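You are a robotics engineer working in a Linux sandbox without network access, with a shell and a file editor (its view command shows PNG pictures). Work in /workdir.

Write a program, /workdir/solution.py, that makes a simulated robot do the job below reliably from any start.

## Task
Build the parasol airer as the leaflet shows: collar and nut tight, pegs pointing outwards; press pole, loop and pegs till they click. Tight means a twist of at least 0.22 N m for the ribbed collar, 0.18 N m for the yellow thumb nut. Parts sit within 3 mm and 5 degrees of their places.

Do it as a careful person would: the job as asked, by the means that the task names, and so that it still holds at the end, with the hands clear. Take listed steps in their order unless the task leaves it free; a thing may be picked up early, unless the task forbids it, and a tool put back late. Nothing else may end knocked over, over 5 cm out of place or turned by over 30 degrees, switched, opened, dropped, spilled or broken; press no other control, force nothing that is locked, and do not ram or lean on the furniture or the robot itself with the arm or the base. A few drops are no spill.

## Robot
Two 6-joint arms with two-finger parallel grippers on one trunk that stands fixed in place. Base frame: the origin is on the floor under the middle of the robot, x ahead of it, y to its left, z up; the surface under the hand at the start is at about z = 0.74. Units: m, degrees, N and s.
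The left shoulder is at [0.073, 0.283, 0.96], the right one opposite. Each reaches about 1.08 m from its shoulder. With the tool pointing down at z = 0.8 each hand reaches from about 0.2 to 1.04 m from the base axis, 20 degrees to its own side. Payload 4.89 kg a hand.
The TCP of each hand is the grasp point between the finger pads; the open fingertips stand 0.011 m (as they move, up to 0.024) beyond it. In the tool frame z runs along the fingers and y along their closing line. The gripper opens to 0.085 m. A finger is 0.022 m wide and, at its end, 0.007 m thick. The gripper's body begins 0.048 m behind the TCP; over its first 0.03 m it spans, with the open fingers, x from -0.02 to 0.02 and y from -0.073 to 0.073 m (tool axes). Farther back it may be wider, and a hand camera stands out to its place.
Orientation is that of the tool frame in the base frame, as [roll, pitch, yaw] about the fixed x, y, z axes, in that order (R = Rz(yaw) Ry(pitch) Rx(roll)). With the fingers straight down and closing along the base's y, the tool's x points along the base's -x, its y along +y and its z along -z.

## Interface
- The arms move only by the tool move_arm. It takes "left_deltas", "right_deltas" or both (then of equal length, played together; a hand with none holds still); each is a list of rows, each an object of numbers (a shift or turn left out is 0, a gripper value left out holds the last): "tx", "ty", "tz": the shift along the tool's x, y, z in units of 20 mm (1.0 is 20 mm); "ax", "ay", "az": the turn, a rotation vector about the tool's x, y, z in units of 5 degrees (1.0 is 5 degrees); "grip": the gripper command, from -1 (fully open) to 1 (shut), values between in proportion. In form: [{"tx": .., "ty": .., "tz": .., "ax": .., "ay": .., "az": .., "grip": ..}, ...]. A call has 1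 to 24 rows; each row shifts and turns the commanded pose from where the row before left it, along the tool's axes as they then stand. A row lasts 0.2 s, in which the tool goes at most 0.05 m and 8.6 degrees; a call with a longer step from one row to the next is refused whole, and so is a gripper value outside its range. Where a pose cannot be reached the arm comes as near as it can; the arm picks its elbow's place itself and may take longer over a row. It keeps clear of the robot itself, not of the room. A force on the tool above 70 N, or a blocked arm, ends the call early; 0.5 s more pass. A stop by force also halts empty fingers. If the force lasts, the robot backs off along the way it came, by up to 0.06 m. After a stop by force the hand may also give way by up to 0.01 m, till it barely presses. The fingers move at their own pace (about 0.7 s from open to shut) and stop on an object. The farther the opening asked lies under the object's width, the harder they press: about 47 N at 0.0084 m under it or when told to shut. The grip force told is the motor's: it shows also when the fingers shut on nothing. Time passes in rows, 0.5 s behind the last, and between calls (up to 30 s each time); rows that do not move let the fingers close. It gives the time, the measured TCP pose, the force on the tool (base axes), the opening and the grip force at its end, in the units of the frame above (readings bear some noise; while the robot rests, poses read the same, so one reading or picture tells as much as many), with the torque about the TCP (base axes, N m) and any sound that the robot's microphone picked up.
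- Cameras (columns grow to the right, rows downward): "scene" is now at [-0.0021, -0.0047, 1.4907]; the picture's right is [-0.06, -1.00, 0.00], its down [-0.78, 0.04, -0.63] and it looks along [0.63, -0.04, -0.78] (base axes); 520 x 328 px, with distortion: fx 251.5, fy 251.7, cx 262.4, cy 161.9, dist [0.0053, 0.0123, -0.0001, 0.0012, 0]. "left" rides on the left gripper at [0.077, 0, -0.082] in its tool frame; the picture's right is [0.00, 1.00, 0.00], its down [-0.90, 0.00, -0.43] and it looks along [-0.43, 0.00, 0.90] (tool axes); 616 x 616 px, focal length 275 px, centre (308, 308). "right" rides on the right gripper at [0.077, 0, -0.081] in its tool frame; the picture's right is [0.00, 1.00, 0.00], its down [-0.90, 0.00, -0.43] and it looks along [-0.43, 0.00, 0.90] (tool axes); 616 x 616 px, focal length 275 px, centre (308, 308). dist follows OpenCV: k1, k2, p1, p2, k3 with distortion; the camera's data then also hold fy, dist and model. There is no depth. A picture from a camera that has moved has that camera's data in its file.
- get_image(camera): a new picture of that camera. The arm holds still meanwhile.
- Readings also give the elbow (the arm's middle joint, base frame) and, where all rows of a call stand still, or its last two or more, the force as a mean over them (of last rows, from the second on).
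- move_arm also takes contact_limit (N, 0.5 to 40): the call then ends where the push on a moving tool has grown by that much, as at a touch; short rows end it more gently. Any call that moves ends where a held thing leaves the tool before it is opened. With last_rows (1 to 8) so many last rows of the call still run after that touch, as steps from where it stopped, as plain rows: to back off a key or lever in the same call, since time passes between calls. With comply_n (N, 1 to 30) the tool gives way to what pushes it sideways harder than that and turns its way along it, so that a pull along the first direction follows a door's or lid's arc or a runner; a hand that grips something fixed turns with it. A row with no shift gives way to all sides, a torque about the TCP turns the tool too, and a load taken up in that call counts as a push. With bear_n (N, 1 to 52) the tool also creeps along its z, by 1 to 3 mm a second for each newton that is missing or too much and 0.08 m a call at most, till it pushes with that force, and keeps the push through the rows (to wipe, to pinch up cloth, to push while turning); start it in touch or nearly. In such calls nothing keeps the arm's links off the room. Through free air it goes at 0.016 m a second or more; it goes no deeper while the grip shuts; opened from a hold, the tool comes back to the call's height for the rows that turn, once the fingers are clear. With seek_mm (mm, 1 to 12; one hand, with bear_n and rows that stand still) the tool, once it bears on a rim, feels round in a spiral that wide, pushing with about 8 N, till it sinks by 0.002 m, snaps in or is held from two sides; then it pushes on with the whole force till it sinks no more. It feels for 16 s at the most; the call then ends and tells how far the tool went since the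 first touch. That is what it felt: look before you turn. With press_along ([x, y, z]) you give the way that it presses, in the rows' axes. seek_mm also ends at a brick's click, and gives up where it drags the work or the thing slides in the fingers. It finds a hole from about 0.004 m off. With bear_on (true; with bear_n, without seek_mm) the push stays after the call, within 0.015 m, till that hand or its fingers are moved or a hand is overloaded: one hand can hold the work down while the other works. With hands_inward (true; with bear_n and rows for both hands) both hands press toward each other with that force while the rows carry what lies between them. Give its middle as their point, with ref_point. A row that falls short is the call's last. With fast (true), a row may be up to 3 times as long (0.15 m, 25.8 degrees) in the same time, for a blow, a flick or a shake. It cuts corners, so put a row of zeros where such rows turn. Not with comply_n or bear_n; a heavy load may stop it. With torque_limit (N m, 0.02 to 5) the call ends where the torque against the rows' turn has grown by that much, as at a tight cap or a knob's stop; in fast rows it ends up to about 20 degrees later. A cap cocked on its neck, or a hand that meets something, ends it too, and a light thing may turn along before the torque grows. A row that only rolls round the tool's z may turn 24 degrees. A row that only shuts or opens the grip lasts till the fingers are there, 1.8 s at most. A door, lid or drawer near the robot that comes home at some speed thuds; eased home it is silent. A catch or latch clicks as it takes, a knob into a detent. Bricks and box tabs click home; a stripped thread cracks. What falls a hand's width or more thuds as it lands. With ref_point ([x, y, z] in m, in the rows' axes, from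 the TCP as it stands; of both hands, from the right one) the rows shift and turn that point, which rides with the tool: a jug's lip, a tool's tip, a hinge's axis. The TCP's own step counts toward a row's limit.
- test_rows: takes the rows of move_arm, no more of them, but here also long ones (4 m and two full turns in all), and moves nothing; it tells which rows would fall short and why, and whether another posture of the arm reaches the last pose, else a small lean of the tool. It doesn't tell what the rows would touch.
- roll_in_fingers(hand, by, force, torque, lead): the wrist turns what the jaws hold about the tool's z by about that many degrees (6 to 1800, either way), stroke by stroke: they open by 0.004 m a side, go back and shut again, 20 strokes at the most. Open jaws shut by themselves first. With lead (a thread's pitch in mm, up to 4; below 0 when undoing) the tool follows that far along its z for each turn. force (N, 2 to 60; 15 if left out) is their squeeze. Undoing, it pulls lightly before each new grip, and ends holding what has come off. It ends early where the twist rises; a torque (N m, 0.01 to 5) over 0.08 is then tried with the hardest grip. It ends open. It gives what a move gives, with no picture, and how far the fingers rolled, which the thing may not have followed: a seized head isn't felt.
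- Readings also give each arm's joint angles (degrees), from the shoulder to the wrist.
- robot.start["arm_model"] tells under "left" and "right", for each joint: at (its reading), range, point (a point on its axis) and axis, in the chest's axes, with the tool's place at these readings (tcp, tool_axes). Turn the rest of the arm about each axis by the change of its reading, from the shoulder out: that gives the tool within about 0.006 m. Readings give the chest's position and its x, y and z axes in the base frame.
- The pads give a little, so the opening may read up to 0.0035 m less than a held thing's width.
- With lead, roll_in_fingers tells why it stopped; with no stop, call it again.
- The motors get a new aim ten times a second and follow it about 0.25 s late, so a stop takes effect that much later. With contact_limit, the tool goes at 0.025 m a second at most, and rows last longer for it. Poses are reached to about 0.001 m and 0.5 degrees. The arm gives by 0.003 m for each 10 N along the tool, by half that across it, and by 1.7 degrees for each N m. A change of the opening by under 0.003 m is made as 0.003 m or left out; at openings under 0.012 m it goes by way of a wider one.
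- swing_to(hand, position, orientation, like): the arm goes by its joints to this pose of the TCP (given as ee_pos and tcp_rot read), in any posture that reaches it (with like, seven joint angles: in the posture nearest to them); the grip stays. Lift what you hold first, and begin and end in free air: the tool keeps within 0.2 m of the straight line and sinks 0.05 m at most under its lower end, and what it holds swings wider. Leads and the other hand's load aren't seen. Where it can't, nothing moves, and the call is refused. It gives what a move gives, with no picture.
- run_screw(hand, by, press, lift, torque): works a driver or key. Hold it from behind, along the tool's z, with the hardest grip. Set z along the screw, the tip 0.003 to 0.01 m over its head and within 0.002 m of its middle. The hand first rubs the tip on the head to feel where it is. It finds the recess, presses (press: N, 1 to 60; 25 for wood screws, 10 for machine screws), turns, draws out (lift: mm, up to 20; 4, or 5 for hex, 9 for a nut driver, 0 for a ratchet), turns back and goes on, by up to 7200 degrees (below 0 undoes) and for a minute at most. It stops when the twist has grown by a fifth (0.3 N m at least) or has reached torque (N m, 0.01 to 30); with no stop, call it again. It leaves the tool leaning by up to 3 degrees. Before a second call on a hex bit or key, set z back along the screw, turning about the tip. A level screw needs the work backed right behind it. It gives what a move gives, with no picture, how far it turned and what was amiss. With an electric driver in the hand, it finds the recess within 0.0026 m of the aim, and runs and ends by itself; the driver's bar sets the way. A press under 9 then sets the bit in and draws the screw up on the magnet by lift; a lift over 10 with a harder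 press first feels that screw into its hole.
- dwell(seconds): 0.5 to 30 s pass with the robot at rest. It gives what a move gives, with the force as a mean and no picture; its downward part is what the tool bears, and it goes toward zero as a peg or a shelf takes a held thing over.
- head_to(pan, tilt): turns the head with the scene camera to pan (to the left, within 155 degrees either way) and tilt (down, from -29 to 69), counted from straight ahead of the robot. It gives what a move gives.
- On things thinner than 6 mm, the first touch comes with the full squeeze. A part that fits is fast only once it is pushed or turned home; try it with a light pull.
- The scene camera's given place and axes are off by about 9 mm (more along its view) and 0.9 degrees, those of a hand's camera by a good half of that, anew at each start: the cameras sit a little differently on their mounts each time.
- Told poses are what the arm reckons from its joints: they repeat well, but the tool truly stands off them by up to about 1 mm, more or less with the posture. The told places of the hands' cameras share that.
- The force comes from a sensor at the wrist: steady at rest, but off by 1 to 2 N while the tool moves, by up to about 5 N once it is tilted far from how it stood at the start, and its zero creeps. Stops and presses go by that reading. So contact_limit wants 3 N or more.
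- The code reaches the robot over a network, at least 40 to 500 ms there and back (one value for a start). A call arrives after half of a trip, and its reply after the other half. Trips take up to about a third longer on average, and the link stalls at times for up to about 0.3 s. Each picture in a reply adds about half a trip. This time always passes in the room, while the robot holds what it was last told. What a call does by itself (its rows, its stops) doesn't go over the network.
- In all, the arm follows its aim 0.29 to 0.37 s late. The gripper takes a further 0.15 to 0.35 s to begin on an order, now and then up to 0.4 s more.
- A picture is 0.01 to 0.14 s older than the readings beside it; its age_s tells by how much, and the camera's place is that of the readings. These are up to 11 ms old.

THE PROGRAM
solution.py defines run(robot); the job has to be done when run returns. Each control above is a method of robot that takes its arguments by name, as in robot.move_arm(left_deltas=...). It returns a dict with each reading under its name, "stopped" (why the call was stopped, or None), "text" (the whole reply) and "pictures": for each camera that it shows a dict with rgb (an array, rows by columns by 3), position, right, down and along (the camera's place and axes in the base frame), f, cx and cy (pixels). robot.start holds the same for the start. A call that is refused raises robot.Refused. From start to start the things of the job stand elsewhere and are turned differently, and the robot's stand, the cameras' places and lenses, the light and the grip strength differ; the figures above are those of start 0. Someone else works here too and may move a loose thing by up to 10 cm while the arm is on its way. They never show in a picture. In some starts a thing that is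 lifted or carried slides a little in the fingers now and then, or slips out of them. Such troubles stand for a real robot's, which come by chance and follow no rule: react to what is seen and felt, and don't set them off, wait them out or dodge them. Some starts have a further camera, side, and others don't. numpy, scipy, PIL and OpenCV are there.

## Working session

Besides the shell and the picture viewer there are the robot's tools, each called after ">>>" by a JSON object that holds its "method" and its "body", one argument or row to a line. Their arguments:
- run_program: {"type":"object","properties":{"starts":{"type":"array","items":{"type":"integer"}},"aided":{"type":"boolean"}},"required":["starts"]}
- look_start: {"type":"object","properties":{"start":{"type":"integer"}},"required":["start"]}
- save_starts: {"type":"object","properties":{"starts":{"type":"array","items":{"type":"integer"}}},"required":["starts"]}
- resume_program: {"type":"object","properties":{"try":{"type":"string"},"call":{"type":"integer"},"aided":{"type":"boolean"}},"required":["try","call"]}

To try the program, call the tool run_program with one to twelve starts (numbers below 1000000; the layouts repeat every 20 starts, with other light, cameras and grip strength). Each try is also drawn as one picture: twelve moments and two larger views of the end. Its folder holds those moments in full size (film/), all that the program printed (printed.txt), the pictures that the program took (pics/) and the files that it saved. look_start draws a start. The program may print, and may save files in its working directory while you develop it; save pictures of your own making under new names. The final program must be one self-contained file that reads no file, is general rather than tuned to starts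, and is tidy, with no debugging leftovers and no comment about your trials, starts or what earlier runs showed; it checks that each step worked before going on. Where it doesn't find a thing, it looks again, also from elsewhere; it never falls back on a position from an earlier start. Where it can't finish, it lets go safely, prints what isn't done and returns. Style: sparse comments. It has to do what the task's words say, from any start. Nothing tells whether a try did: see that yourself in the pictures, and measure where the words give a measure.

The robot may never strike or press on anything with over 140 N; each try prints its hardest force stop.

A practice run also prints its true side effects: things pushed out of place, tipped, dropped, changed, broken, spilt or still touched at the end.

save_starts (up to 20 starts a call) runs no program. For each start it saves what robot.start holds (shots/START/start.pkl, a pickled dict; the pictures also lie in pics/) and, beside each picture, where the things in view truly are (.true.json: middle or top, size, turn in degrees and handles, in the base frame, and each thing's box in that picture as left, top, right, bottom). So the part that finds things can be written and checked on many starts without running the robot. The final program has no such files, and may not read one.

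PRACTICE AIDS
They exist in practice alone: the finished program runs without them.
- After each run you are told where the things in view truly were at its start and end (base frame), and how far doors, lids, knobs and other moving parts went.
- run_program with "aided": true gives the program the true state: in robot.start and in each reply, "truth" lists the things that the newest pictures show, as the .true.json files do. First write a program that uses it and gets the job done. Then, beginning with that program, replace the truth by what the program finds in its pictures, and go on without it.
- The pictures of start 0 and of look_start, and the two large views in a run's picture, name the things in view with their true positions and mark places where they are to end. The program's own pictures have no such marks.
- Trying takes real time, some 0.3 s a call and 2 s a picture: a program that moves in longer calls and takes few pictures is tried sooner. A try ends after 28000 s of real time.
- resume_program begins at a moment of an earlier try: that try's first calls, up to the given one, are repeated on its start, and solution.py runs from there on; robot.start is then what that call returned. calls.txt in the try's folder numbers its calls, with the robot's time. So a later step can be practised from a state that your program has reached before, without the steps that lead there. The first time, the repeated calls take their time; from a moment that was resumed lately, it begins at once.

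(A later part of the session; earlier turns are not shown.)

View /workdir/pics/a.png

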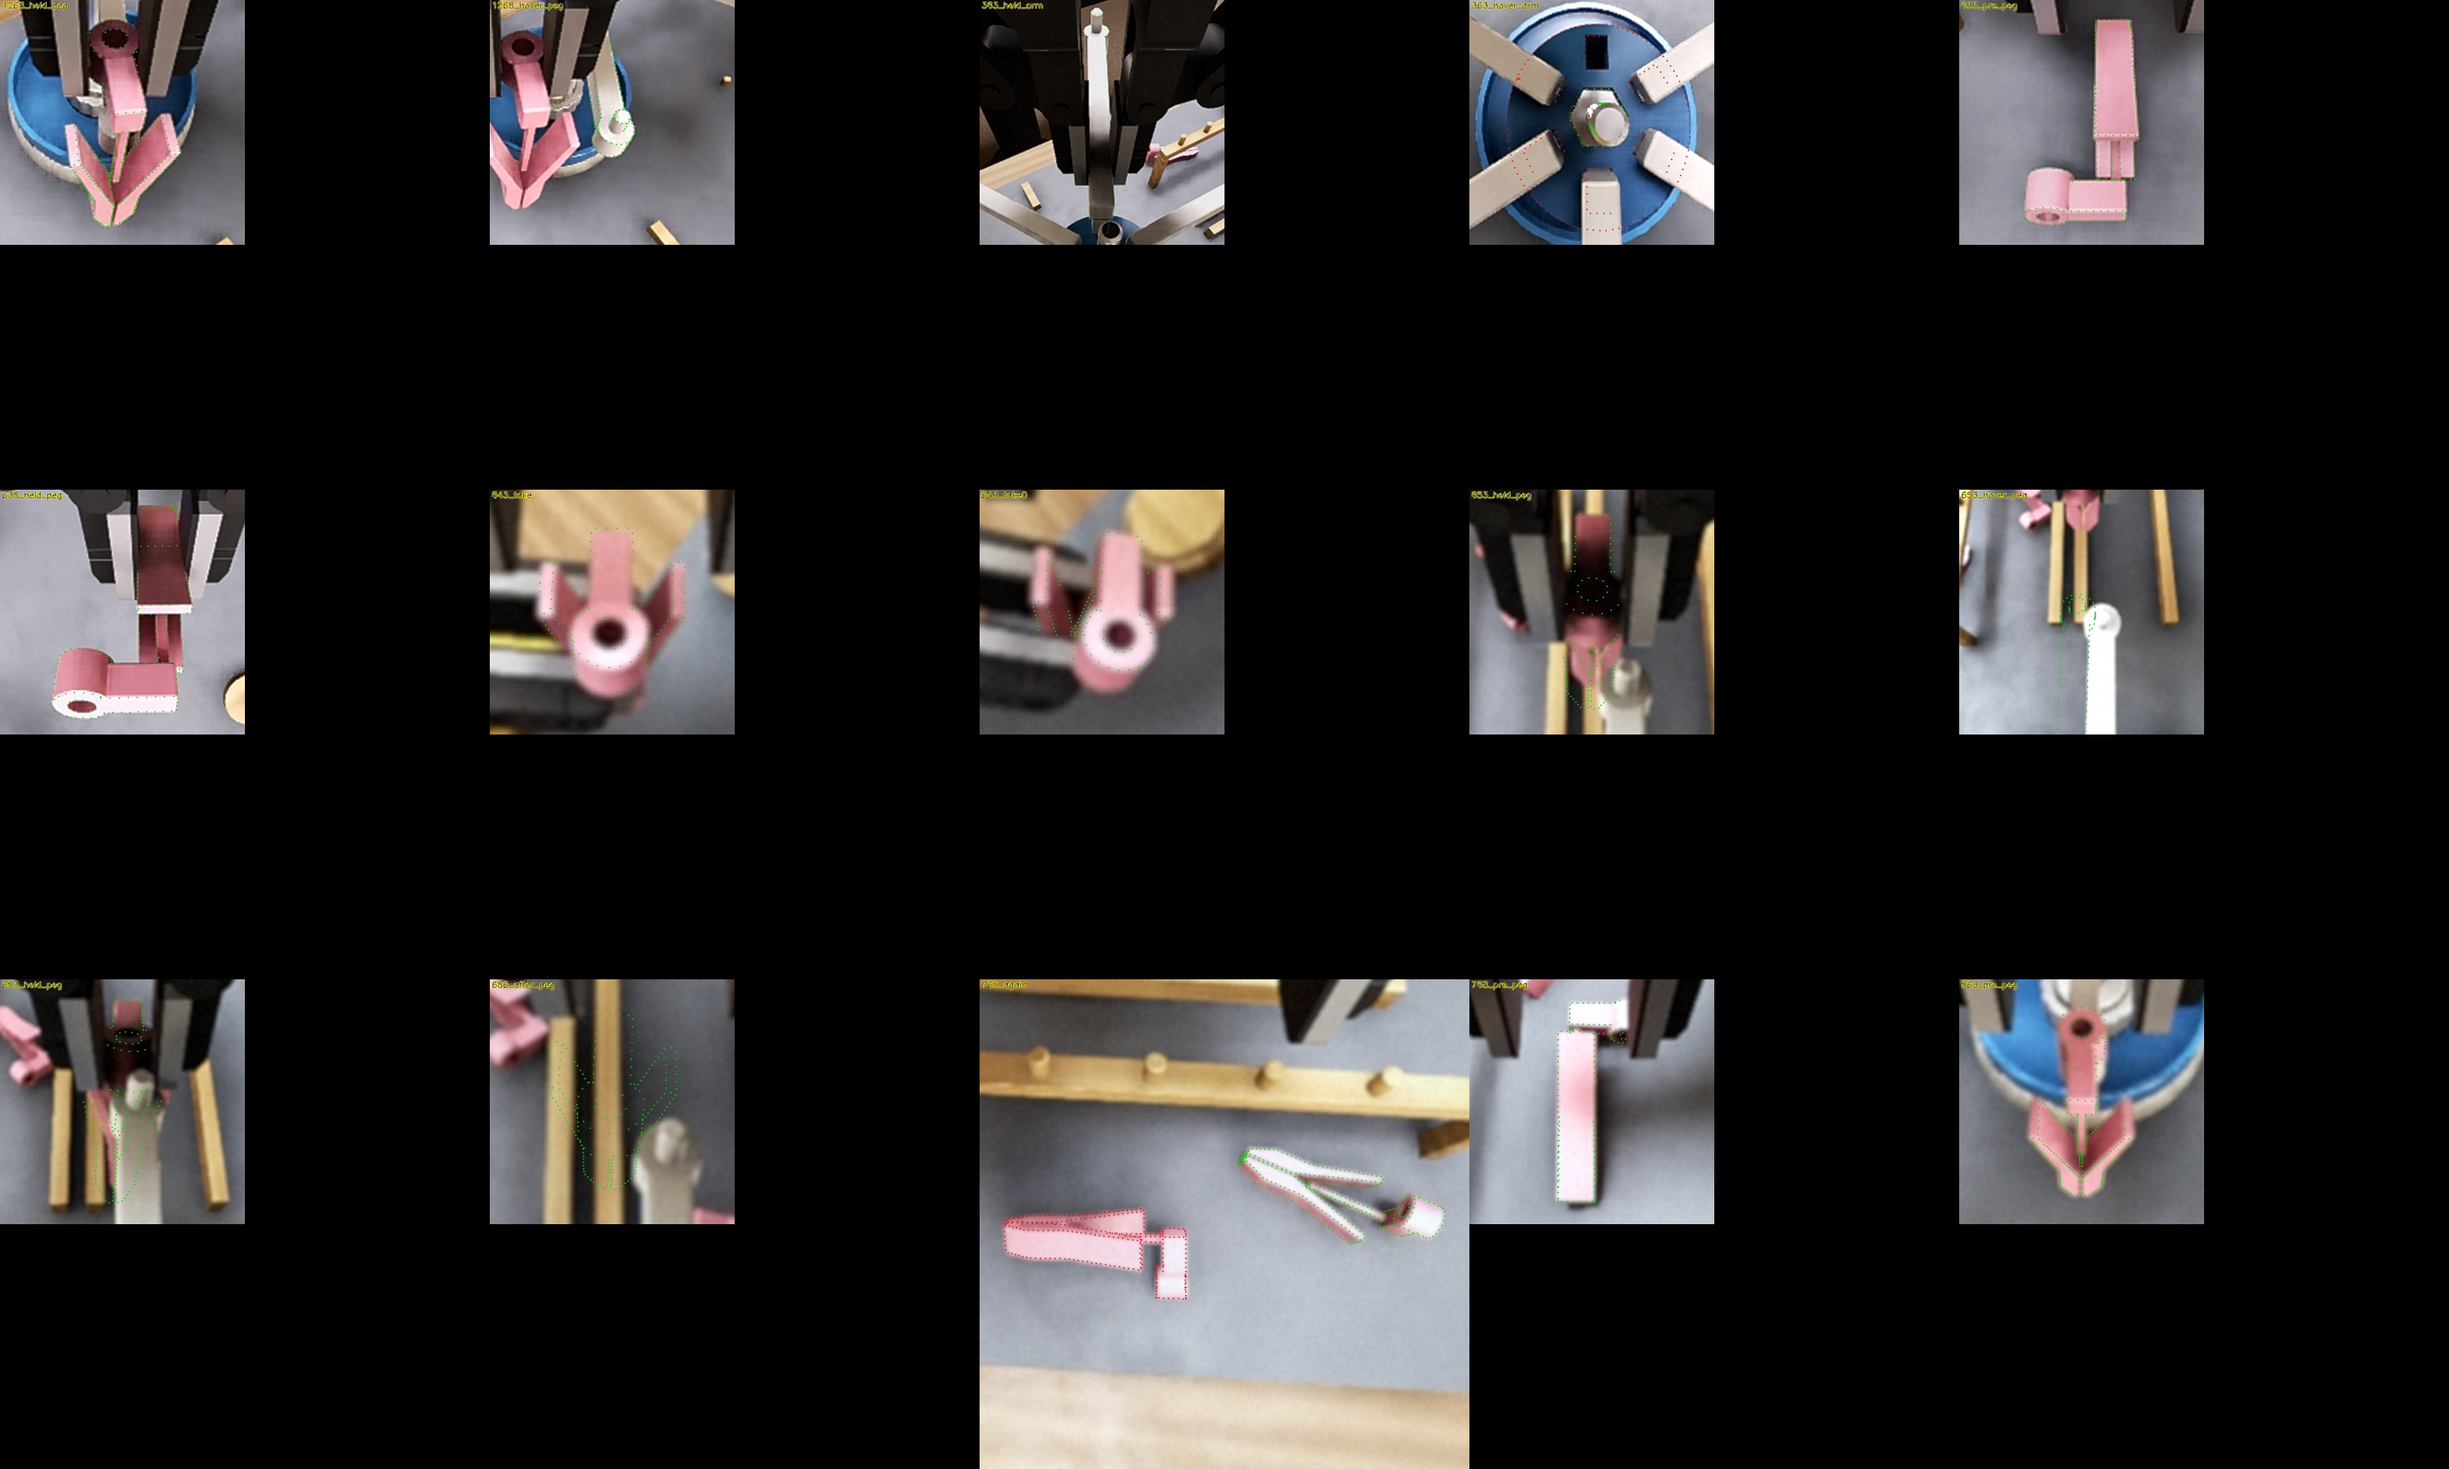

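```bash
cd /workdir; wc -l dev/m*.py
```

```text
   170 dev/m1_geom.py
   150 dev/m2_shape.py
   127 dev/m3_parts.py
   284 dev/m4_see.py
   256 dev/m5_find.py
   315 dev/m6_move.py
   119 dev/m7_survey.py
   202 dev/m8_grasp.py
   155 dev/m9_handle.py
   164 dev/mA_carry.py
   287 dev/mB_build.py
   142 dev/mC_job.py
    27 dev/meas.py
    34 dev/mklay.py
    51 dev/mock.py
    10 dev/mont.py
  2493 total
```

```bash
cd /workdir/dev; cat mB_build.py
```

```text
from mA_carry import *


# ---------------------------------------------------------------- putting the airer together

def up(mm):
    return shift(0, 0, mm * MM)


class Joint:
    """How a part goes onto its host: its seat and the turns that are alike; the heights over the seat (mm) at which it
    is surely on, first meets the host, and is held to look; and the spot on the host to look at, with its radius."""

    def __init__(self, host, seat, step, on, lead, hover, mark, near):
        self.host, self.seat, self.step, self.on, self.lead, self.hover = host, seat, step, on, lead, hover
        self.mark, self.near = np.array(mark) * MM, near * MM


JOINTS = dict(
    dish=Joint('foot', up(17.5), 15, 6, 30, 45, (0, 0, 47), 80),
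    gasket=Joint('foot', up(21.3), 15, 26, 26, 40, (0, 0, 47), 30),
    collar=Joint('foot', up(26), 15, 11, 21, 35, (0, 0, 47), 30),
    pole=Joint('foot', up(17.5) @ turn(Z, 30), 60, 6, 30, 44, (0, 0, 47), 23),
    hub=Joint('pole', up(136.3), 60, 5, 24, 78, (0, 0, 165), 50),
    arm=Joint('hub', up(22.2) @ shift(0.01925, 0, 0), 60, 7, 17, 28, (0, 0, 22), 40),
    disc=Joint('pole', up(171), 15, 6, 35, 45, (0, 0, 185), 42),
    nut=Joint('pole', up(180.2), 15, 12, 26, 36, (0, 0, 190), 33),
    loop=Joint('pole', up(197.6), 60, 4.5, 8.5, 22, (0, 0, 195), 33),
    peg=Joint('arm', up(11.5) @ shift(0.108, 0, 0), 360, 8.3, 9.5, 22, (108, 0, 12), 35))
CLICKS = dict(pole=(0, 0, 0.2055), loop=(0, 0, 0.0468), peg=(0.002, 0, 0.012))  # where to press each
THREADS = dict(collar=(2, 0.38), nut=(1.25, 0.32))  # pitch in mm, twist in N m


class Place(Thing):
    """A part as it is to sit on its host."""

    def __init__(self, kind, pose, host):
        super().__init__(kind, pose)
        self.host, self.hover, self.cost = host, JOINTS[kind].hover * MM, 0.0


class Airer(Handling):
    def fitted(self, *kinds):
        return [t for t in self.built if t.kind in kinds]

    def places(self, kind):
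        """The free places for a kind of part; those that would overhang the racks cost most."""
        joint = JOINTS[kind]
        places = [Place(kind, host.pose @ turn(Z, spin) @ joint.seat, host) for host in self.fitted(joint.host) for spin in range(0, 360, joint.step)]
        for place in places:
            place.cost = 5 * (place.middle - self.built[0].middle) @ (-0.4, 1, 0) + 0.7 if KIT[kind] > 1 else 0
        return [place for place in places if all(norm(t.middle - place.middle) > 0.03 for t in self.fitted(kind))]

    def hover(self, hold, seat):
        """Holds the part over its seat on the host and looks at both; returns the place as it is seen."""
        hand, host, joint = hold.hand, hold.part.host, JOINTS[hold.part.kind]
        self.make_room(hand, hold.tool)
        over, mark = up(joint.hover) @ host.pose @ seat @ inv(hand.load.pose), apply(host.pose, joint.mark)
        room, views = self.room(hand), []
        peeks = (up(10) @ shift(unit(over[:3, :3] @ way * (1, 1, 0)) * 0.035) @ over for way in (-X, Y, -Y))
        for pose in [T for T in peeks if Route(hand, room, hand.gap, hand.load).gaps(T).min() > 0.006][:1] + [over]:
            self.travel(hand, pose, room=room)
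            views.append(self.snap(hand))
        self.spot = mark
        held = self.see_load(hand, views[-1], self.things())
        for view in views:
            view.blockers += hand.held(view.pose @ inv(hand.mount))
        group = [host] if held.kind == 'peg' else [t for t in self.built if t.kind not in ('arm', 'peg')]
        spread = slack((1.5, 1.5, 0.5), (0.2, 0.2, dict(pole=8, hub=2.5, arm=2.5, peg=2.5).get(held.kind, 0.1)))
        seen = best_fit(views, host.carrying(group), spread, self.things(*group), mark, near=joint.near)
        log('goal', difference(host.pose, seen.pose, self.board.pose, mark), '%.2f %.0f' % (seen.support, seen.seen))
        if seen.support < 0.25:
            raise Trouble(f'the {host.kind} is not where it was')
        move = np.r_[apply(seen.pose, joint.mark) - mark, log_rot(seen.pose @ inv(host.pose))] * (1, 1, 0, 0, 0, 1)
        self.move_built(displaced(move, mark), group if held.kind == 'peg' else self.built)
        draw(self, 'hover_' + held.kind, views[0], [t for t in group if norm(t.middle - mark) < 0.1], box=(*views[0].project(mark), 90))
        return host.pose @ seat

    def height(self, hand, goal):
        return (hand.held()[0].pose[2, 3] - goal[2, 3]) / MM

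    def lower(self, hand, goal, end):
        """Lowers the part onto its place until it bears on something."""
        T, joint = goal @ inv(hand.load.pose), JOINTS[hand.load.kind]
        self.line(hand, up(joint.hover - 5) @ T, step=0.01)
        heights = [joint.hover - 5]
        while heights[-1] > end:
            heights.append(heights[-1] - (2 if heights[-1] < joint.lead + 3 else 4))
        self.play({hand: [up(z) @ T for z in heights[1:]]}, contact_limit=7)

    def bear(self, hand, poses, **options):
        self.play({hand: poses}, bear_n=10, press_along=(-hand.aim[2, :3]).tolist(), **options)

    def press(self, hand, seat, stall=48):
        """Pushes straight down, harder step by step, until there is a click; seat is the tool's height there, and the
        push ends at the stall force while the tool is well above it."""
        start, free = hand.aim, hand.force[2]
        for depth in range(3, 39, 3):
            height = hand.pose[2, 3] - seat
            if self.clicked or hand.force[2] - free > (stall if height > 0.0045 else 48) or height < -0.007:
                break
            if self.play({hand: [up(1.5 - depth) @ start, up(-depth) @ start]})['stopped']:
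                break
        self.rest(hand)

    def insert(self, hold):
        """Brings the held part onto its place, feeling for it if need be; returns its pose there."""
        hand, kind, joint = hold.hand, hold.part.kind, JOINTS[hold.part.kind]
        seat, self.clicked = inv(hold.part.host.pose) @ hold.part.pose, False
        for reach, stall in ((2.5, 17), (4, 23), (5, 30)):
            goal = self.hover(hold, seat)
            if kind == 'gasket':
                T, hand.load = goal @ inv(hand.load.pose), None
                self.line(hand, up(14) @ T, step=0.004, contact_limit=7)
                return goal

            def is_on():
                log('height %.1f' % self.height(hand, goal), v1((hand.held()[0].pose - goal)[:2, 3], 1000))
                return self.clicked or self.height(hand, goal) < joint.on
            self.lower(hand, goal, -5)
            if not is_on() and kind != 'peg':
                self.bear(hand, [hand.aim] * 3)
            if not is_on() or (kind == 'peg' and reach > 3):
                self.bear(hand, [hand.aim] * 2, seek_mm=reach)
            if not is_on() and kind in ('pole', 'hub', 'arm'):
                self.bear(hand, [about(turn(Z, a), goal[:3, 3]) @ hand.aim for a in (2, 4, 6, 3, 0, -2, -4, -6, -3, 0)])
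            if kind in CLICKS and (is_on() or kind == 'peg'):
                self.press(hand, (goal @ inv(hand.load.pose))[2, 3], stall)
                if not self.clicked:
                    self.see_load(hand, self.snap(hand), self.things(), 2)
            if is_on() and (self.clicked or kind != 'peg' or self.height(hand, goal) < 3):
                return up(max(self.height(hand, goal), 0)) @ goal if kind in THREADS else goal
            self.line(hand, up(joint.hover - self.height(hand, goal)) @ hand.pose, step=0.008)
        raise Trouble(f'the {kind} does not go onto its place')

    def count_in(self, thing, clicked):
        thing.home = clicked if thing.kind in CLICKS else thing.kind not in ('gasket', *THREADS)
        self.built.append(thing)

    def add(self, holds):
        hold = self.fetch(holds)
        with self.trying(hold) as hand:
            thing = Thing(hold.part.kind, self.insert(hold))
        self.count_in(thing, self.clicked)
        self.back_off(hand, hold.opening)
        if not self.clicked and thing.kind != 'gasket' and not self.sits(thing, [self.snap(hand)]):
            self.confirm(thing)

    def confirm(self, thing):
        if not self.sits(thing, self.views_of(thing.middle, CLOSE_VIEWS, 0.2, 3)):
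            self.built.remove(thing)
            self.spot = thing.middle
            raise Trouble(f'the {thing.kind} did not stay in its place')

    def sits(self, thing, views):
        """Whether the views show a part where it was put."""
        turns = (1, 2.5, 2) if thing.kind == 'arm' else (1, 1, dict(nut=12, hub=3).get(thing.kind, 1))
        seen = best_fit(views, thing, slack(1, turns, thing.pose), self.things(thing), thing.pose[:3, 3])
        log('after', thing.kind, difference(thing.pose, seen.pose, thing.pose, thing.pose[:3, 3]), '%.2f %.0f' % (seen.support, seen.seen))
        draw(self, 'after_' + thing.kind, views[0], [seen]) if views else None
        return seen.support > 0.35 and apart(seen.pose, thing.pose)[0] < 0.004 and angle(seen.pose[:3, 2], Z) < 7

    def reach(self, thing, grasps, plays):
        """Brings open fingers about a part of the airer."""
        room, self.spot = Room(self.things(thing), self.board), thing.middle
        holds = [Hold(hand, g, thing, room, plays, g.cost + 2 * norm(hand.pose[:3, 3] - thing.middle)) for hand in self.hands for g in grasps]
        for hold in best_holds(self.wary(holds), 1):
            with self.trying(hold) as hand:
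                self.come_to(hold)
                self.approach(hand, hold.tool)
            return hold
        raise Trouble(f'the {thing.kind} is out of reach')

    def send_home(self, thing):
        self.spot = thing.middle
        if thing.kind == 'gasket':
            self.push_gasket(thing)
        elif thing.kind in THREADS:
            self.tighten(thing)
        else:
            self.push_top(thing)
        thing.home = True

    def push_gasket(self, gasket):
        """Slides the gasket down the foot's boss with the fingertips, across it and across again."""
        hand, gap = self.right, 0.046
        for yaw in (90, 0):
            T = pointing_down(gasket.pose[:3, 3] + (4.7 * MM + fingertip(gap)) * Z, yaw)
            self.make_room(hand, T)
            self.travel(hand, up(34) @ T, gap)
            self.line(hand, up(-18) @ T, step=0.003, contact_limit=35)
            height = (hand.pose[2, 3] - T[2, 3]) / MM
            log('gasket at %.1f' % height)
            self.line(hand, up(34) @ T, step=0.012)
        if height < -3:
            self.built.remove(gasket)
        if abs(height) > 3:
            raise Trouble('the gasket does not lie on the dish')

    def push_top(self, thing):
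        """Presses a part that has not clicked yet with shut fingertips."""
        hold = self.reach(thing, pinches([np.array(CLICKS[thing.kind]) / MM + 5 * Z], Y, 0, (0,), spins=range(0, 180, 45)), (0,))
        self.clicked = False
        self.press(hold.hand, hold.tool[2, 3] - 0.005)
        self.back_off(hold.hand)
        if not self.clicked:
            self.confirm(thing)
            print(f'The {thing.kind} sits in its place and was pressed hard, but no click was heard.')

    def tighten(self, thing):
        pitch, twist = THREADS[thing.kind]
        joint = JOINTS[thing.kind]
        seat = (self.fitted(joint.host)[0].pose @ joint.seat)[2, 3]
        hold = self.reach(thing, across(FITTING[thing.kind][0].width / MM, 2 * thing.shape.middle[2] / MM, (2.5,), 30), (14, 10))
        hand = hold.hand

        def roll(degrees):
            reply = self.call('roll_in_fingers', hand=hand.name, by=degrees, lead=pitch * np.sign(degrees), torque=0.07, force=20)
            self.rest(hand)
            turns = np.sign(degrees) * abs(float(re.search(r'fingers rolled: (\S+)', reply['text'])[1])) / 360
            thing.pose[2, 3] = max(thing.pose[2, 3] - turns * pitch * MM, seat)
            return 'stopped' in reply['text']
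        tight = any(roll(1500) for _ in range(6)) and self.wring(hand, twist, hold.opening)
        log('tight', tight, '%.1f' % ((thing.pose[2, 3] - seat) / MM))
        cocked = tight and thing.pose[2, 3] > seat + 0.003
        if cocked:
            roll(-400)
        self.back_off(hand, hold.opening)
        if cocked or not tight:
            raise Trouble(f'the {thing.kind} is not tight')
        thing.pose[2, 3] = seat

    def wring(self, hand, twist, opening):
        """Turns on in small steps until the wrist feels the twist; says whether it did."""
        for _ in range(4):
            self.line(hand, hand.aim @ turn(Z, min(hand.arm.solve(hand.aim)['roll'] - 20, 0)))
            free = hand.moment[2]
            self.grip(hand, 0)
            while hand.arm.solve(hand.aim)['roll'] > -150:
                felt = hand.moment[2] - free
                log('twist %.2f' % felt)
                if felt > twist:
                    return True
                self.play({hand: [hand.aim @ turn(Z, np.clip((twist - felt) / 0.05, 2, 5))]})
            self.grip(hand, opening)
        return False

    def see_arms(self):
        """Measures how the arms stand; returns by how many degrees each one that is there is off its place."""
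        hub, arms = self.fitted('hub')[0], self.fitted('arm')
        views, errors = self.views_of(apply(hub.pose, 0.03 * Z), ((-60, 12), (60, 12), (0, 12), *CLOSE_VIEWS), 0.2, 2), {}
        if len(views) < 2:
            raise Trouble('the arms cannot be seen')
        top = self.fitted('arm', 'peg')
        star = best_fit(views, hub.carrying(top), slack((1, 1, 0.1), (0.01, 0.01, 6)), self.things(hub, *top), limit=80)
        log('star', difference(hub.pose, star.pose, self.board.pose, hub.middle), '%.2f' % star.support)
        self.move_built(star.pose @ inv(hub.pose), self.built if apart(star.pose, hub.pose)[1] > 7 else top)
        for arm in arms:
            pegs = [t for t in self.fitted('peg') if norm(t.pose[:3, 3] - apply(arm.pose, 0.108 * X)) < 0.03]
            seen = best_fit(views, arm, slack((0.5, 0.8, 0.4), (0.1, 0.4 if self.fitted('nut') else 2, 3), arm.pose), self.things(arm, *pegs), arm.pose[:3, 3])
            if seen.support > 0.3:
                self.move_built(seen.pose @ inv(arm.pose), [arm, *pegs])
                errors[arm] = wrap(heading(apply(inv(hub.pose), arm.middle)), 60), wrap(heading(hub.pose[:3, :3].T @ arm.pose[:3, 0]), 60)
            log('arm', rel(self, arm.pose), '%.2f' % seen.support, np.array(errors.get(arm, 0)))
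        draw(self, 'arms', views[0], arms)
        return errors

    def straighten_arms(self):
        """Sets right the arms that the nut has dragged round, by closing the fingers lightly where each should stand."""
        hub = self.fitted('hub')[0]
        for _ in range(3):
            crooked = [arm for arm, (off, skew) in self.see_arms().items() if abs(off) > 1.7 or abs(skew) > 3]
            for arm in crooked:
                spin = 60 * np.round(heading(apply(inv(hub.pose), arm.middle)) / 60)
                pegs = [t for t in self.fitted('peg') if norm(t.pose[:3, 3] - apply(arm.pose, 0.108 * X)) < 0.03]
                self.move_built(hub.pose @ turn(Z, spin) @ JOINTS['arm'].seat @ inv(arm.pose), [arm, *pegs])
                hand = self.reach(arm, pinches([(80, 0, 5.75)], Y, 10, (4,), TILTS), (40, 30)).hand
                place = hand.aim
                self.grip(hand, 0.0105)
                for _ in range(4):
                    lag = (place - hand.pose)[:3, 3] * (1, 1, 0)
                    if norm(lag) > 0.6 * MM:
                        self.play({hand: [shift(0.8 * lag) @ hand.aim] * 2})
                self.rest(hand)
                self.back_off(hand, 0.03)
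            if not crooked:
                return
```

```bash
cd /workdir/dev; cat m6_move.py
```

```text
from m5_find import *


# ---------------------------------------------------------------- moving the hands

class Trouble(Exception):
    """A step did not work out; it may be tried again."""


class Hand:
    CHAIN = np.vstack([np.linspace(*np.eye(6)[k:k + 2], n) for k, n in enumerate((4, 4, 5, 12, 12))])
    RADII = np.repeat((0.048, 0.058, 0.06, 0.058, 0.07), (4, 4, 5, 12, 12))

    def __init__(self, start, name):
        self.name, self.side = name, 1 if name == 'left' else -1
        self.arm = Kinematics(start['arm_model'][name], np.array(start['chest position']))
        self.offset, self.load = np.zeros(3), None
        self.read(start)
        self.aim = self.pose
        picture = start['pictures'][name]
        self.told = self.mount = inv(self.pose) @ frame(camera_axes(picture), picture['position'])

    def read(self, reply):
        R = Rotation.from_euler('xyz', reply[self.name + '_tcp_rot'], degrees=True).as_matrix()
        self.pose = frame(R, reply[self.name + '_ee_pos'] + self.offset)
        self.gap, self.squeeze = reply[self.name + '_finger_gap'], reply[self.name + '_grip_force']
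        self.force, self.moment = np.array(reply[self.name + '_ft_force']), np.array(reply[self.name + '_moment'])

    def body(self, T=None, gap=None):
        T = self.pose if T is None else T
        return [Thing('hand', T, gripper(self.gap if gap is None else gap)), Thing('hand', T, CAMERA_HOUSING)]

    def held(self, T=None):
        return [self.load.at((self.pose if T is None else T) @ self.load.pose)] if self.load else []

    def links(self, T, anyhow=False):
        """Balls (x, y, z, radius) that cover the arm from the wrist to the shoulder; None where the arm should not go."""
        q = self.arm.solve(T) if anyhow else self.arm.posture(T)
        if q is None:
            return np.zeros((0, 4)) if anyhow else None
        balls = self.CHAIN @ [apply(T, -0.16 * Z), q['w'], q['p5'], q['p4'], q['elbow'], self.arm.shoulder]
        tool = apply(T, [(0, 0, 0), (0, 0, -0.06), (0.03, 0, -0.12)])
        if not anyhow and np.min(norm(balls[13:, None] - tool) - self.RADII[13:, None]) < 0.085:
            return None
        return np.column_stack([balls, self.RADII])


class Room:
    """What a hand has to keep clear of."""
    FAR, GRID = 0.02, (280, 440, 130)
    BERTH = dict(leaflet=0.004, hand=0.004)

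    def __init__(self, things, board, balls=np.zeros((0, 4))):
        self.board, self.balls = board, balls
        parts = [lifted(apply(t.pose, t.shape.points), self.BERTH.get(t.kind, 0)) for t in things]
        self.points = np.float32(np.vstack(parts + [lifted(apply(board.pose, BOARD_EDGE), 0)]))
        self.tree, self.columns = cKDTree(self.points[::5, :3]), self.points[np.argsort(self.points[:, 1])].T.copy()
        self.filled = np.zeros(self.GRID, bool)
        self.filled.flat[self.cells(self.points[:, :3])] = True
        self.filled[[0, -1]] = self.filled[:, [0, -1]] = self.filled[..., -1] = False

    def cells(self, P):
        cells = ((P - np.float32(self.board.pose[:3, 3] - (0.35, 0.55, 0.02))) * 400).astype(np.int32)
        return np.ravel_multi_index(cells.T, self.GRID, mode='clip')

    def surely_blocks(self, T, gap):
        """A quick first test of a gripper's pose."""
        body = gripper(gap)
        if self.floor(apply(T, body.hull)) < 0.5 * MM:
            return True
        inside = np.vstack([body.points[::3] - 2 * MM * body.skin[::3, 3:], CAMERA_HOUSING.points[::3]])
        return self.filled.ravel()[self.cells(apply(T, inside))].any()

    def floor(self, P):
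        local = apply(inv(self.board.pose), P)
        over = self.board.shape.distance(local * [1, 1, 0]) < 0.002
        return np.min(local[:, 2] + np.where(over, 0, 9 * MM))

    def around(self, thing):
        """The points near a thing, in its own axes, and the berth that each wants."""
        corners, back = apply(thing.pose, thing.shape.hull), np.float32(inv(thing.pose))
        low, high = np.float32(corners.min(0) - self.FAR), np.float32(corners.max(0) + self.FAR)
        x, y, z, _ = near = self.columns[:, slice(*np.searchsorted(self.columns[1], (low[1], high[1])))]
        near = near[:, (x > low[0]) & (x < high[0]) & (z > low[2]) & (z < high[2])]
        P = back[:3, :3] @ near[:3] + back[:3, 3:]
        inside = np.all((P > thing.shape.hull.min(0)[:, None] - self.FAR) & (P < thing.shape.hull.max(0)[:, None] + self.FAR), 0)
        return P[:, inside].T, near[3, inside]

    def gap_to(self, thing):
        least = min(self.FAR, self.floor(apply(thing.pose, thing.shape.hull)))
        if np.all(self.tree.query(apply(thing.pose, thing.shape.centres), distance_upper_bound=0.3)[0] > thing.shape.radii + 0.035):
            return least
        P, berth = self.around(thing)
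        if thing.kind == 'hand':
            berth = berth + 3 * MM * (P[:, 2] < -0.03)
        return np.min(thing.shape.distance(P) - berth, initial=least)

    def clearance(self, hand, T, gap):
        balls = hand.links(T)
        if balls is None:
            return -1
        least = min(np.min(self.tree.query(balls[:, :3], distance_upper_bound=0.12)[0] - balls[:, 3]),
                    np.min(balls[:, 2] - balls[:, 3]) - self.board.pose[2, 3]) - 0.008
        own = np.vstack([balls, lifted(apply(T, [(0, 0, -0.02), (0, 0, -0.07), (0.05, 0, -0.1), (0, 0, -0.12)]), 0.06)])
        least = np.min(norm(own[:, None, :3] - self.balls[:, :3]) - own[:, None, 3] - self.balls[:, 3] - 0.015, initial=least)
        for thing in hand.body(T, gap):
            if least > -0.004:
                least = min(least, self.gap_to(thing))
        return least


class Route:
    """Finds free ways for a hand at an opening, with what it holds."""

    def __init__(self, hand, room, gap, load):
        self.hand, self.room, self.gap, self.load = hand, room, gap, load
        self.ends, self.known, self.berth = [], {}, 0.008
        self.random = np.random.default_rng(0)

    def gaps(self, T):
        return np.array([self.room.clearance(self.hand, T, self.gap),
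                         self.room.gap_to(self.load.at(T @ self.load.pose)) if self.load else Room.FAR])

    def free(self, A, B):
        """Whether the straight way is free; near its ends a way may be as tight as they are."""
        key = A.tobytes(), B.tobytes(), self.berth
            pose, length, degrees = self.hand.arm.between(A, B)
            s, span, free = 0, max(length + 0.15 * np.radians(degrees), 1e-6), True
            while free and s < 1:
                T = pose(s)
                need = np.min([np.maximum(at, -0.004) - 0.001 + 15 * self.berth * norm(T[:3, 3] - E[:3, 3]) for E, at in self.ends], 0)
                gaps = self.gaps(T)
                free, s = np.all(gaps >= np.minimum(need, self.berth)), s + max(gaps.min(), 0.004) / span
            self.known[key] = free

    def raised(self, T, z, back=0.0):
        T = T @ shift(0, 0, -back)
        return shift(0, 0, max(0, z - T[2, 3])) @ T

    def way_out(self, T):
        """Poses from T on, the last of them with open air above it."""
        sky, paths = self.room.board.pose[2, 3] + 0.3, [[T]]
        if self.free(T, self.raised(T, sky)):
            return [T]
        for _ in range(260):
            path = paths[int(len(paths) * self.random.random() ** 0.4)]
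            A, size = path[-1], self.random.choice([0.006, 0.015, 0.03])
            step = size * (self.random.normal(size=3) * [1, 1, 0.5] + 0.5 * Z - self.random.random() * A[:3, 2])
            B = shift(step) @ A @ frame(rotvec(self.random.normal(size=3) * size * self.random.choice([0, 5])))
            if self.free(A, B):
                paths.append(path + [B])
                if self.free(B, self.raised(B, sky)):
                    return paths[-1]
        return None

    def way_over(self, start, goal):
        ways = [[]]
        for z, back in itertools.product(min(start[2, 3], goal[2, 3]) + np.arange(0.03, 0.46, 0.035), (0, 0.05)):
            a, b = self.raised(start, z, back), self.raised(goal, z, back)
            ways += [[a], [b], [a, b], [a, pointing_down((a[:3, 3] + b[:3, 3]) / 2), b]]
            for _ in range(3):
                middle = self.hand.arm.between(a, b)[0](self.random.uniform(0.2, 0.8))
                ways.append([a, shift(self.random.uniform([-0.2, -0.2, 0], [0.08, 0.2, 0.05])) @ middle, b])
        for way in sorted(([start, *way, goal] for way in ways),
                          key=lambda w: sum(norm(b[:3, 3] - a[:3, 3]) + 0.02 for a, b in zip(w, w[1:]))):
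            if all(self.free(a, b) for a, b in zip(way, way[1:])):
                return way
        return None

    def leads_out(self, T):
        self.ends, self.berth = [(T, self.gaps(T))], 0.004
        return self.way_out(T)

    def find(self, start, goal):
        """Waypoints from start to goal, or None."""
        self.ends = [(T, self.gaps(T)) for T in (start, goal)]
        if self.free(start, goal):
            return [goal]
        for self.berth in (0.008, 0.004, 0.004):
            out = self.way_out(start)
            back = out and self.way_out(goal)
            over = back and self.way_over(out[-1], back[-1])
            if over:
                way, k = out[:-1] + over + back[-2::-1], 0
                while k < len(way) - 2:
                    far = next(j for j in range(len(way) - 1, k, -1) if self.free(way[k], way[j]) or j == k + 1)
                    way, k = way[:k + 1] + way[far:], k + 1
                return way[1:]
        log('no route', [e[1] for e in self.ends], pr(start), pr(goal))
        return None


class Rig:
    """The robot's two hands and what they know of the table."""

    def __init__(self, robot):
        self.robot = robot
        self.left, self.right = self.hands = [Hand(robot.start, name) for name in ('left', 'right')]
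        self.board, self.fixed, self.loose, self.built = None, [], [], []
        self.clicked, self.spot, self.failed = False, None, []
        self.random = np.random.default_rng(0)

    def other(self, hand):
        return self.right if hand is self.left else self.left

    def things(self, *without):
        return [t for t in self.fixed + self.built + self.loose if t not in without]

    def room(self, hand):
        other = self.other(hand)
        return Room(self.things() + other.body() + other.held(), self.board, other.links(other.pose, True))

    def call(self, control, **arguments):
        try:
            reply = getattr(self.robot, control)(**arguments)
        except self.robot.Refused as refusal:
            raise Trouble(f'{control} was refused: {refusal}')
        for hand in self.hands:
            hand.read(reply)
        self.clicked |= 'snap' in reply['text']
        for hand in self.hands:
            if hand.load and hand.name + '_deltas' in arguments and 'left the tool' in (reply['stopped'] or ''):
                self.rest(hand)
                self.spot = hand.held()[0].middle
                raise Trouble(f'the {hand.load.kind} slipped in the fingers')
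        return reply

    def play(self, tracks, gap=None, **options):
        """Runs the hands through lists of poses; returns the last reply."""
        count = max(map(len, tracks.values()))
        for k in range(0, count, 24):
            rows = {}
            for hand, poses in tracks.items():
                part = (poses + poses[-1:] * count)[k:min(k + 24, count)]
                rows[hand.name + '_deltas'], hand.aim = rows_along(hand.aim, part), part[-1]
                if gap is not None and k == 0:
                    rows[hand.name + '_deltas'][0]['grip'] = float(np.clip(1 - 2 * gap / OPEN, -1, 1))
            reply = self.call('move_arm', **rows, **options)
            if reply['stopped'] or 'bear_n' in options:
                for hand in tracks:
                    self.rest(hand)
                break
        return reply

    def rest(self, hand):
        """Makes the pose that a hand has its commanded one."""
        T = hand.pose
        self.call('swing_to', hand=hand.name, position=(T[:3, 3] - hand.offset).tolist(),
                  orientation=Rotation.from_matrix(T[:3, :3]).as_euler('xyz', degrees=True).tolist())
        hand.aim = T

    def track(self, hand, waypoints, step, degrees):
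        poses, A = [], hand.aim if apart(hand.aim, hand.pose)[0] < 0.002 else hand.pose
        for B in waypoints:
            pose, length, spin = hand.arm.between(A, B)
            poses += [pose(s) for s in eased(max(length / step, spin / degrees))]
            A = B
        return poses

    def line(self, hand, *waypoints, step=0.02, gap=None, **options):
        return self.play({hand: self.track(hand, waypoints, step, 8)}, gap, **options)

    def grip(self, hand, gap):
        return self.play({hand: [hand.aim]}, gap)

    def travel(self, hand, goal, gap=None, room=None):
        """Takes a hand to a pose by a free way; its fingers close before it leaves, or open once it is there."""
        if gap is not None and gap < hand.gap - 0.002:
            self.grip(hand, gap)
        route = Route(hand, room or self.room(hand), hand.gap, hand.load)
        way = route.find(hand.aim, goal)
        if way is None:
            if not hand.load and not route.leads_out(hand.aim):
                self.line(hand, hand.aim @ shift(0, 0, -0.04), step=0.008, contact_limit=8)
            raise Trouble(f'no free way for the {hand.name} hand')
        step, degrees = (0.045, 13) if hand.load else (0.07, 20)
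        reply = self.play({hand: self.track(hand, way, step, degrees)}, fast=True)
        if not reply['stopped'] and apart(hand.pose, goal)[0] > 0.002:
            reply = self.play({hand: [goal] * 3})
        distance, degrees = apart(hand.pose, goal)
        if reply['stopped'] or distance > 0.004 or degrees > 4:
            self.rest(hand)
            raise Trouble(f'the {hand.name} hand did not arrive')
        if gap is not None and gap > hand.gap + 0.002:
            self.grip(hand, gap)

    def make_room(self, hand, *poses):
        """Parks the other hand as far out as these poses of a hand need."""
        idle = self.other(hand)
        parked = idle.side * (idle.aim[1, 3] - self.board.pose[1, 3])
        for out in (0.42, 0.52, 0.62, 0.7):
            goal = pointing_down(apply(self.board.pose, (-0.1, idle.side * out, 0.27)))
            room = Room(idle.body(goal), self.board, idle.links(goal, True))
            if out > parked - 0.02 and not any(-1 < room.clearance(hand, shift(0, 0, z) @ T, OPEN) < 0.019
                                               for T in (hand.aim, *poses) for z in (0.07, 0.14, 0.22)):
                break
        if apart(idle.aim, goal)[0] > 0.01:
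            self.travel(idle, goal)

    def snap(self, hand):
        picture = self.robot.get_image(camera=hand.name)['pictures'][hand.name]
        tool = frame(camera_axes(picture) @ hand.told[:3, :3].T, hand.pose[:3, 3])
        view = View(picture, tool @ hand.mount, hand.body()[:1] + self.other(hand).body())
        view.picture = picture
        if self.board:
            view.grey = grey_of(view, self.board)
        return view


def looking_at(hand, point, distance, yaw, slant):
    """The tool pose that puts the camera at a distance from a point, slant degrees off the vertical."""
    T = pointing_down((0, 0, 0), yaw, slant - 13.5)
    return shift(point + distance * apply(turn(Z, yaw) @ turn(Y, -slant), Z) - apply(T, hand.mount[:3, 3])) @ T
```

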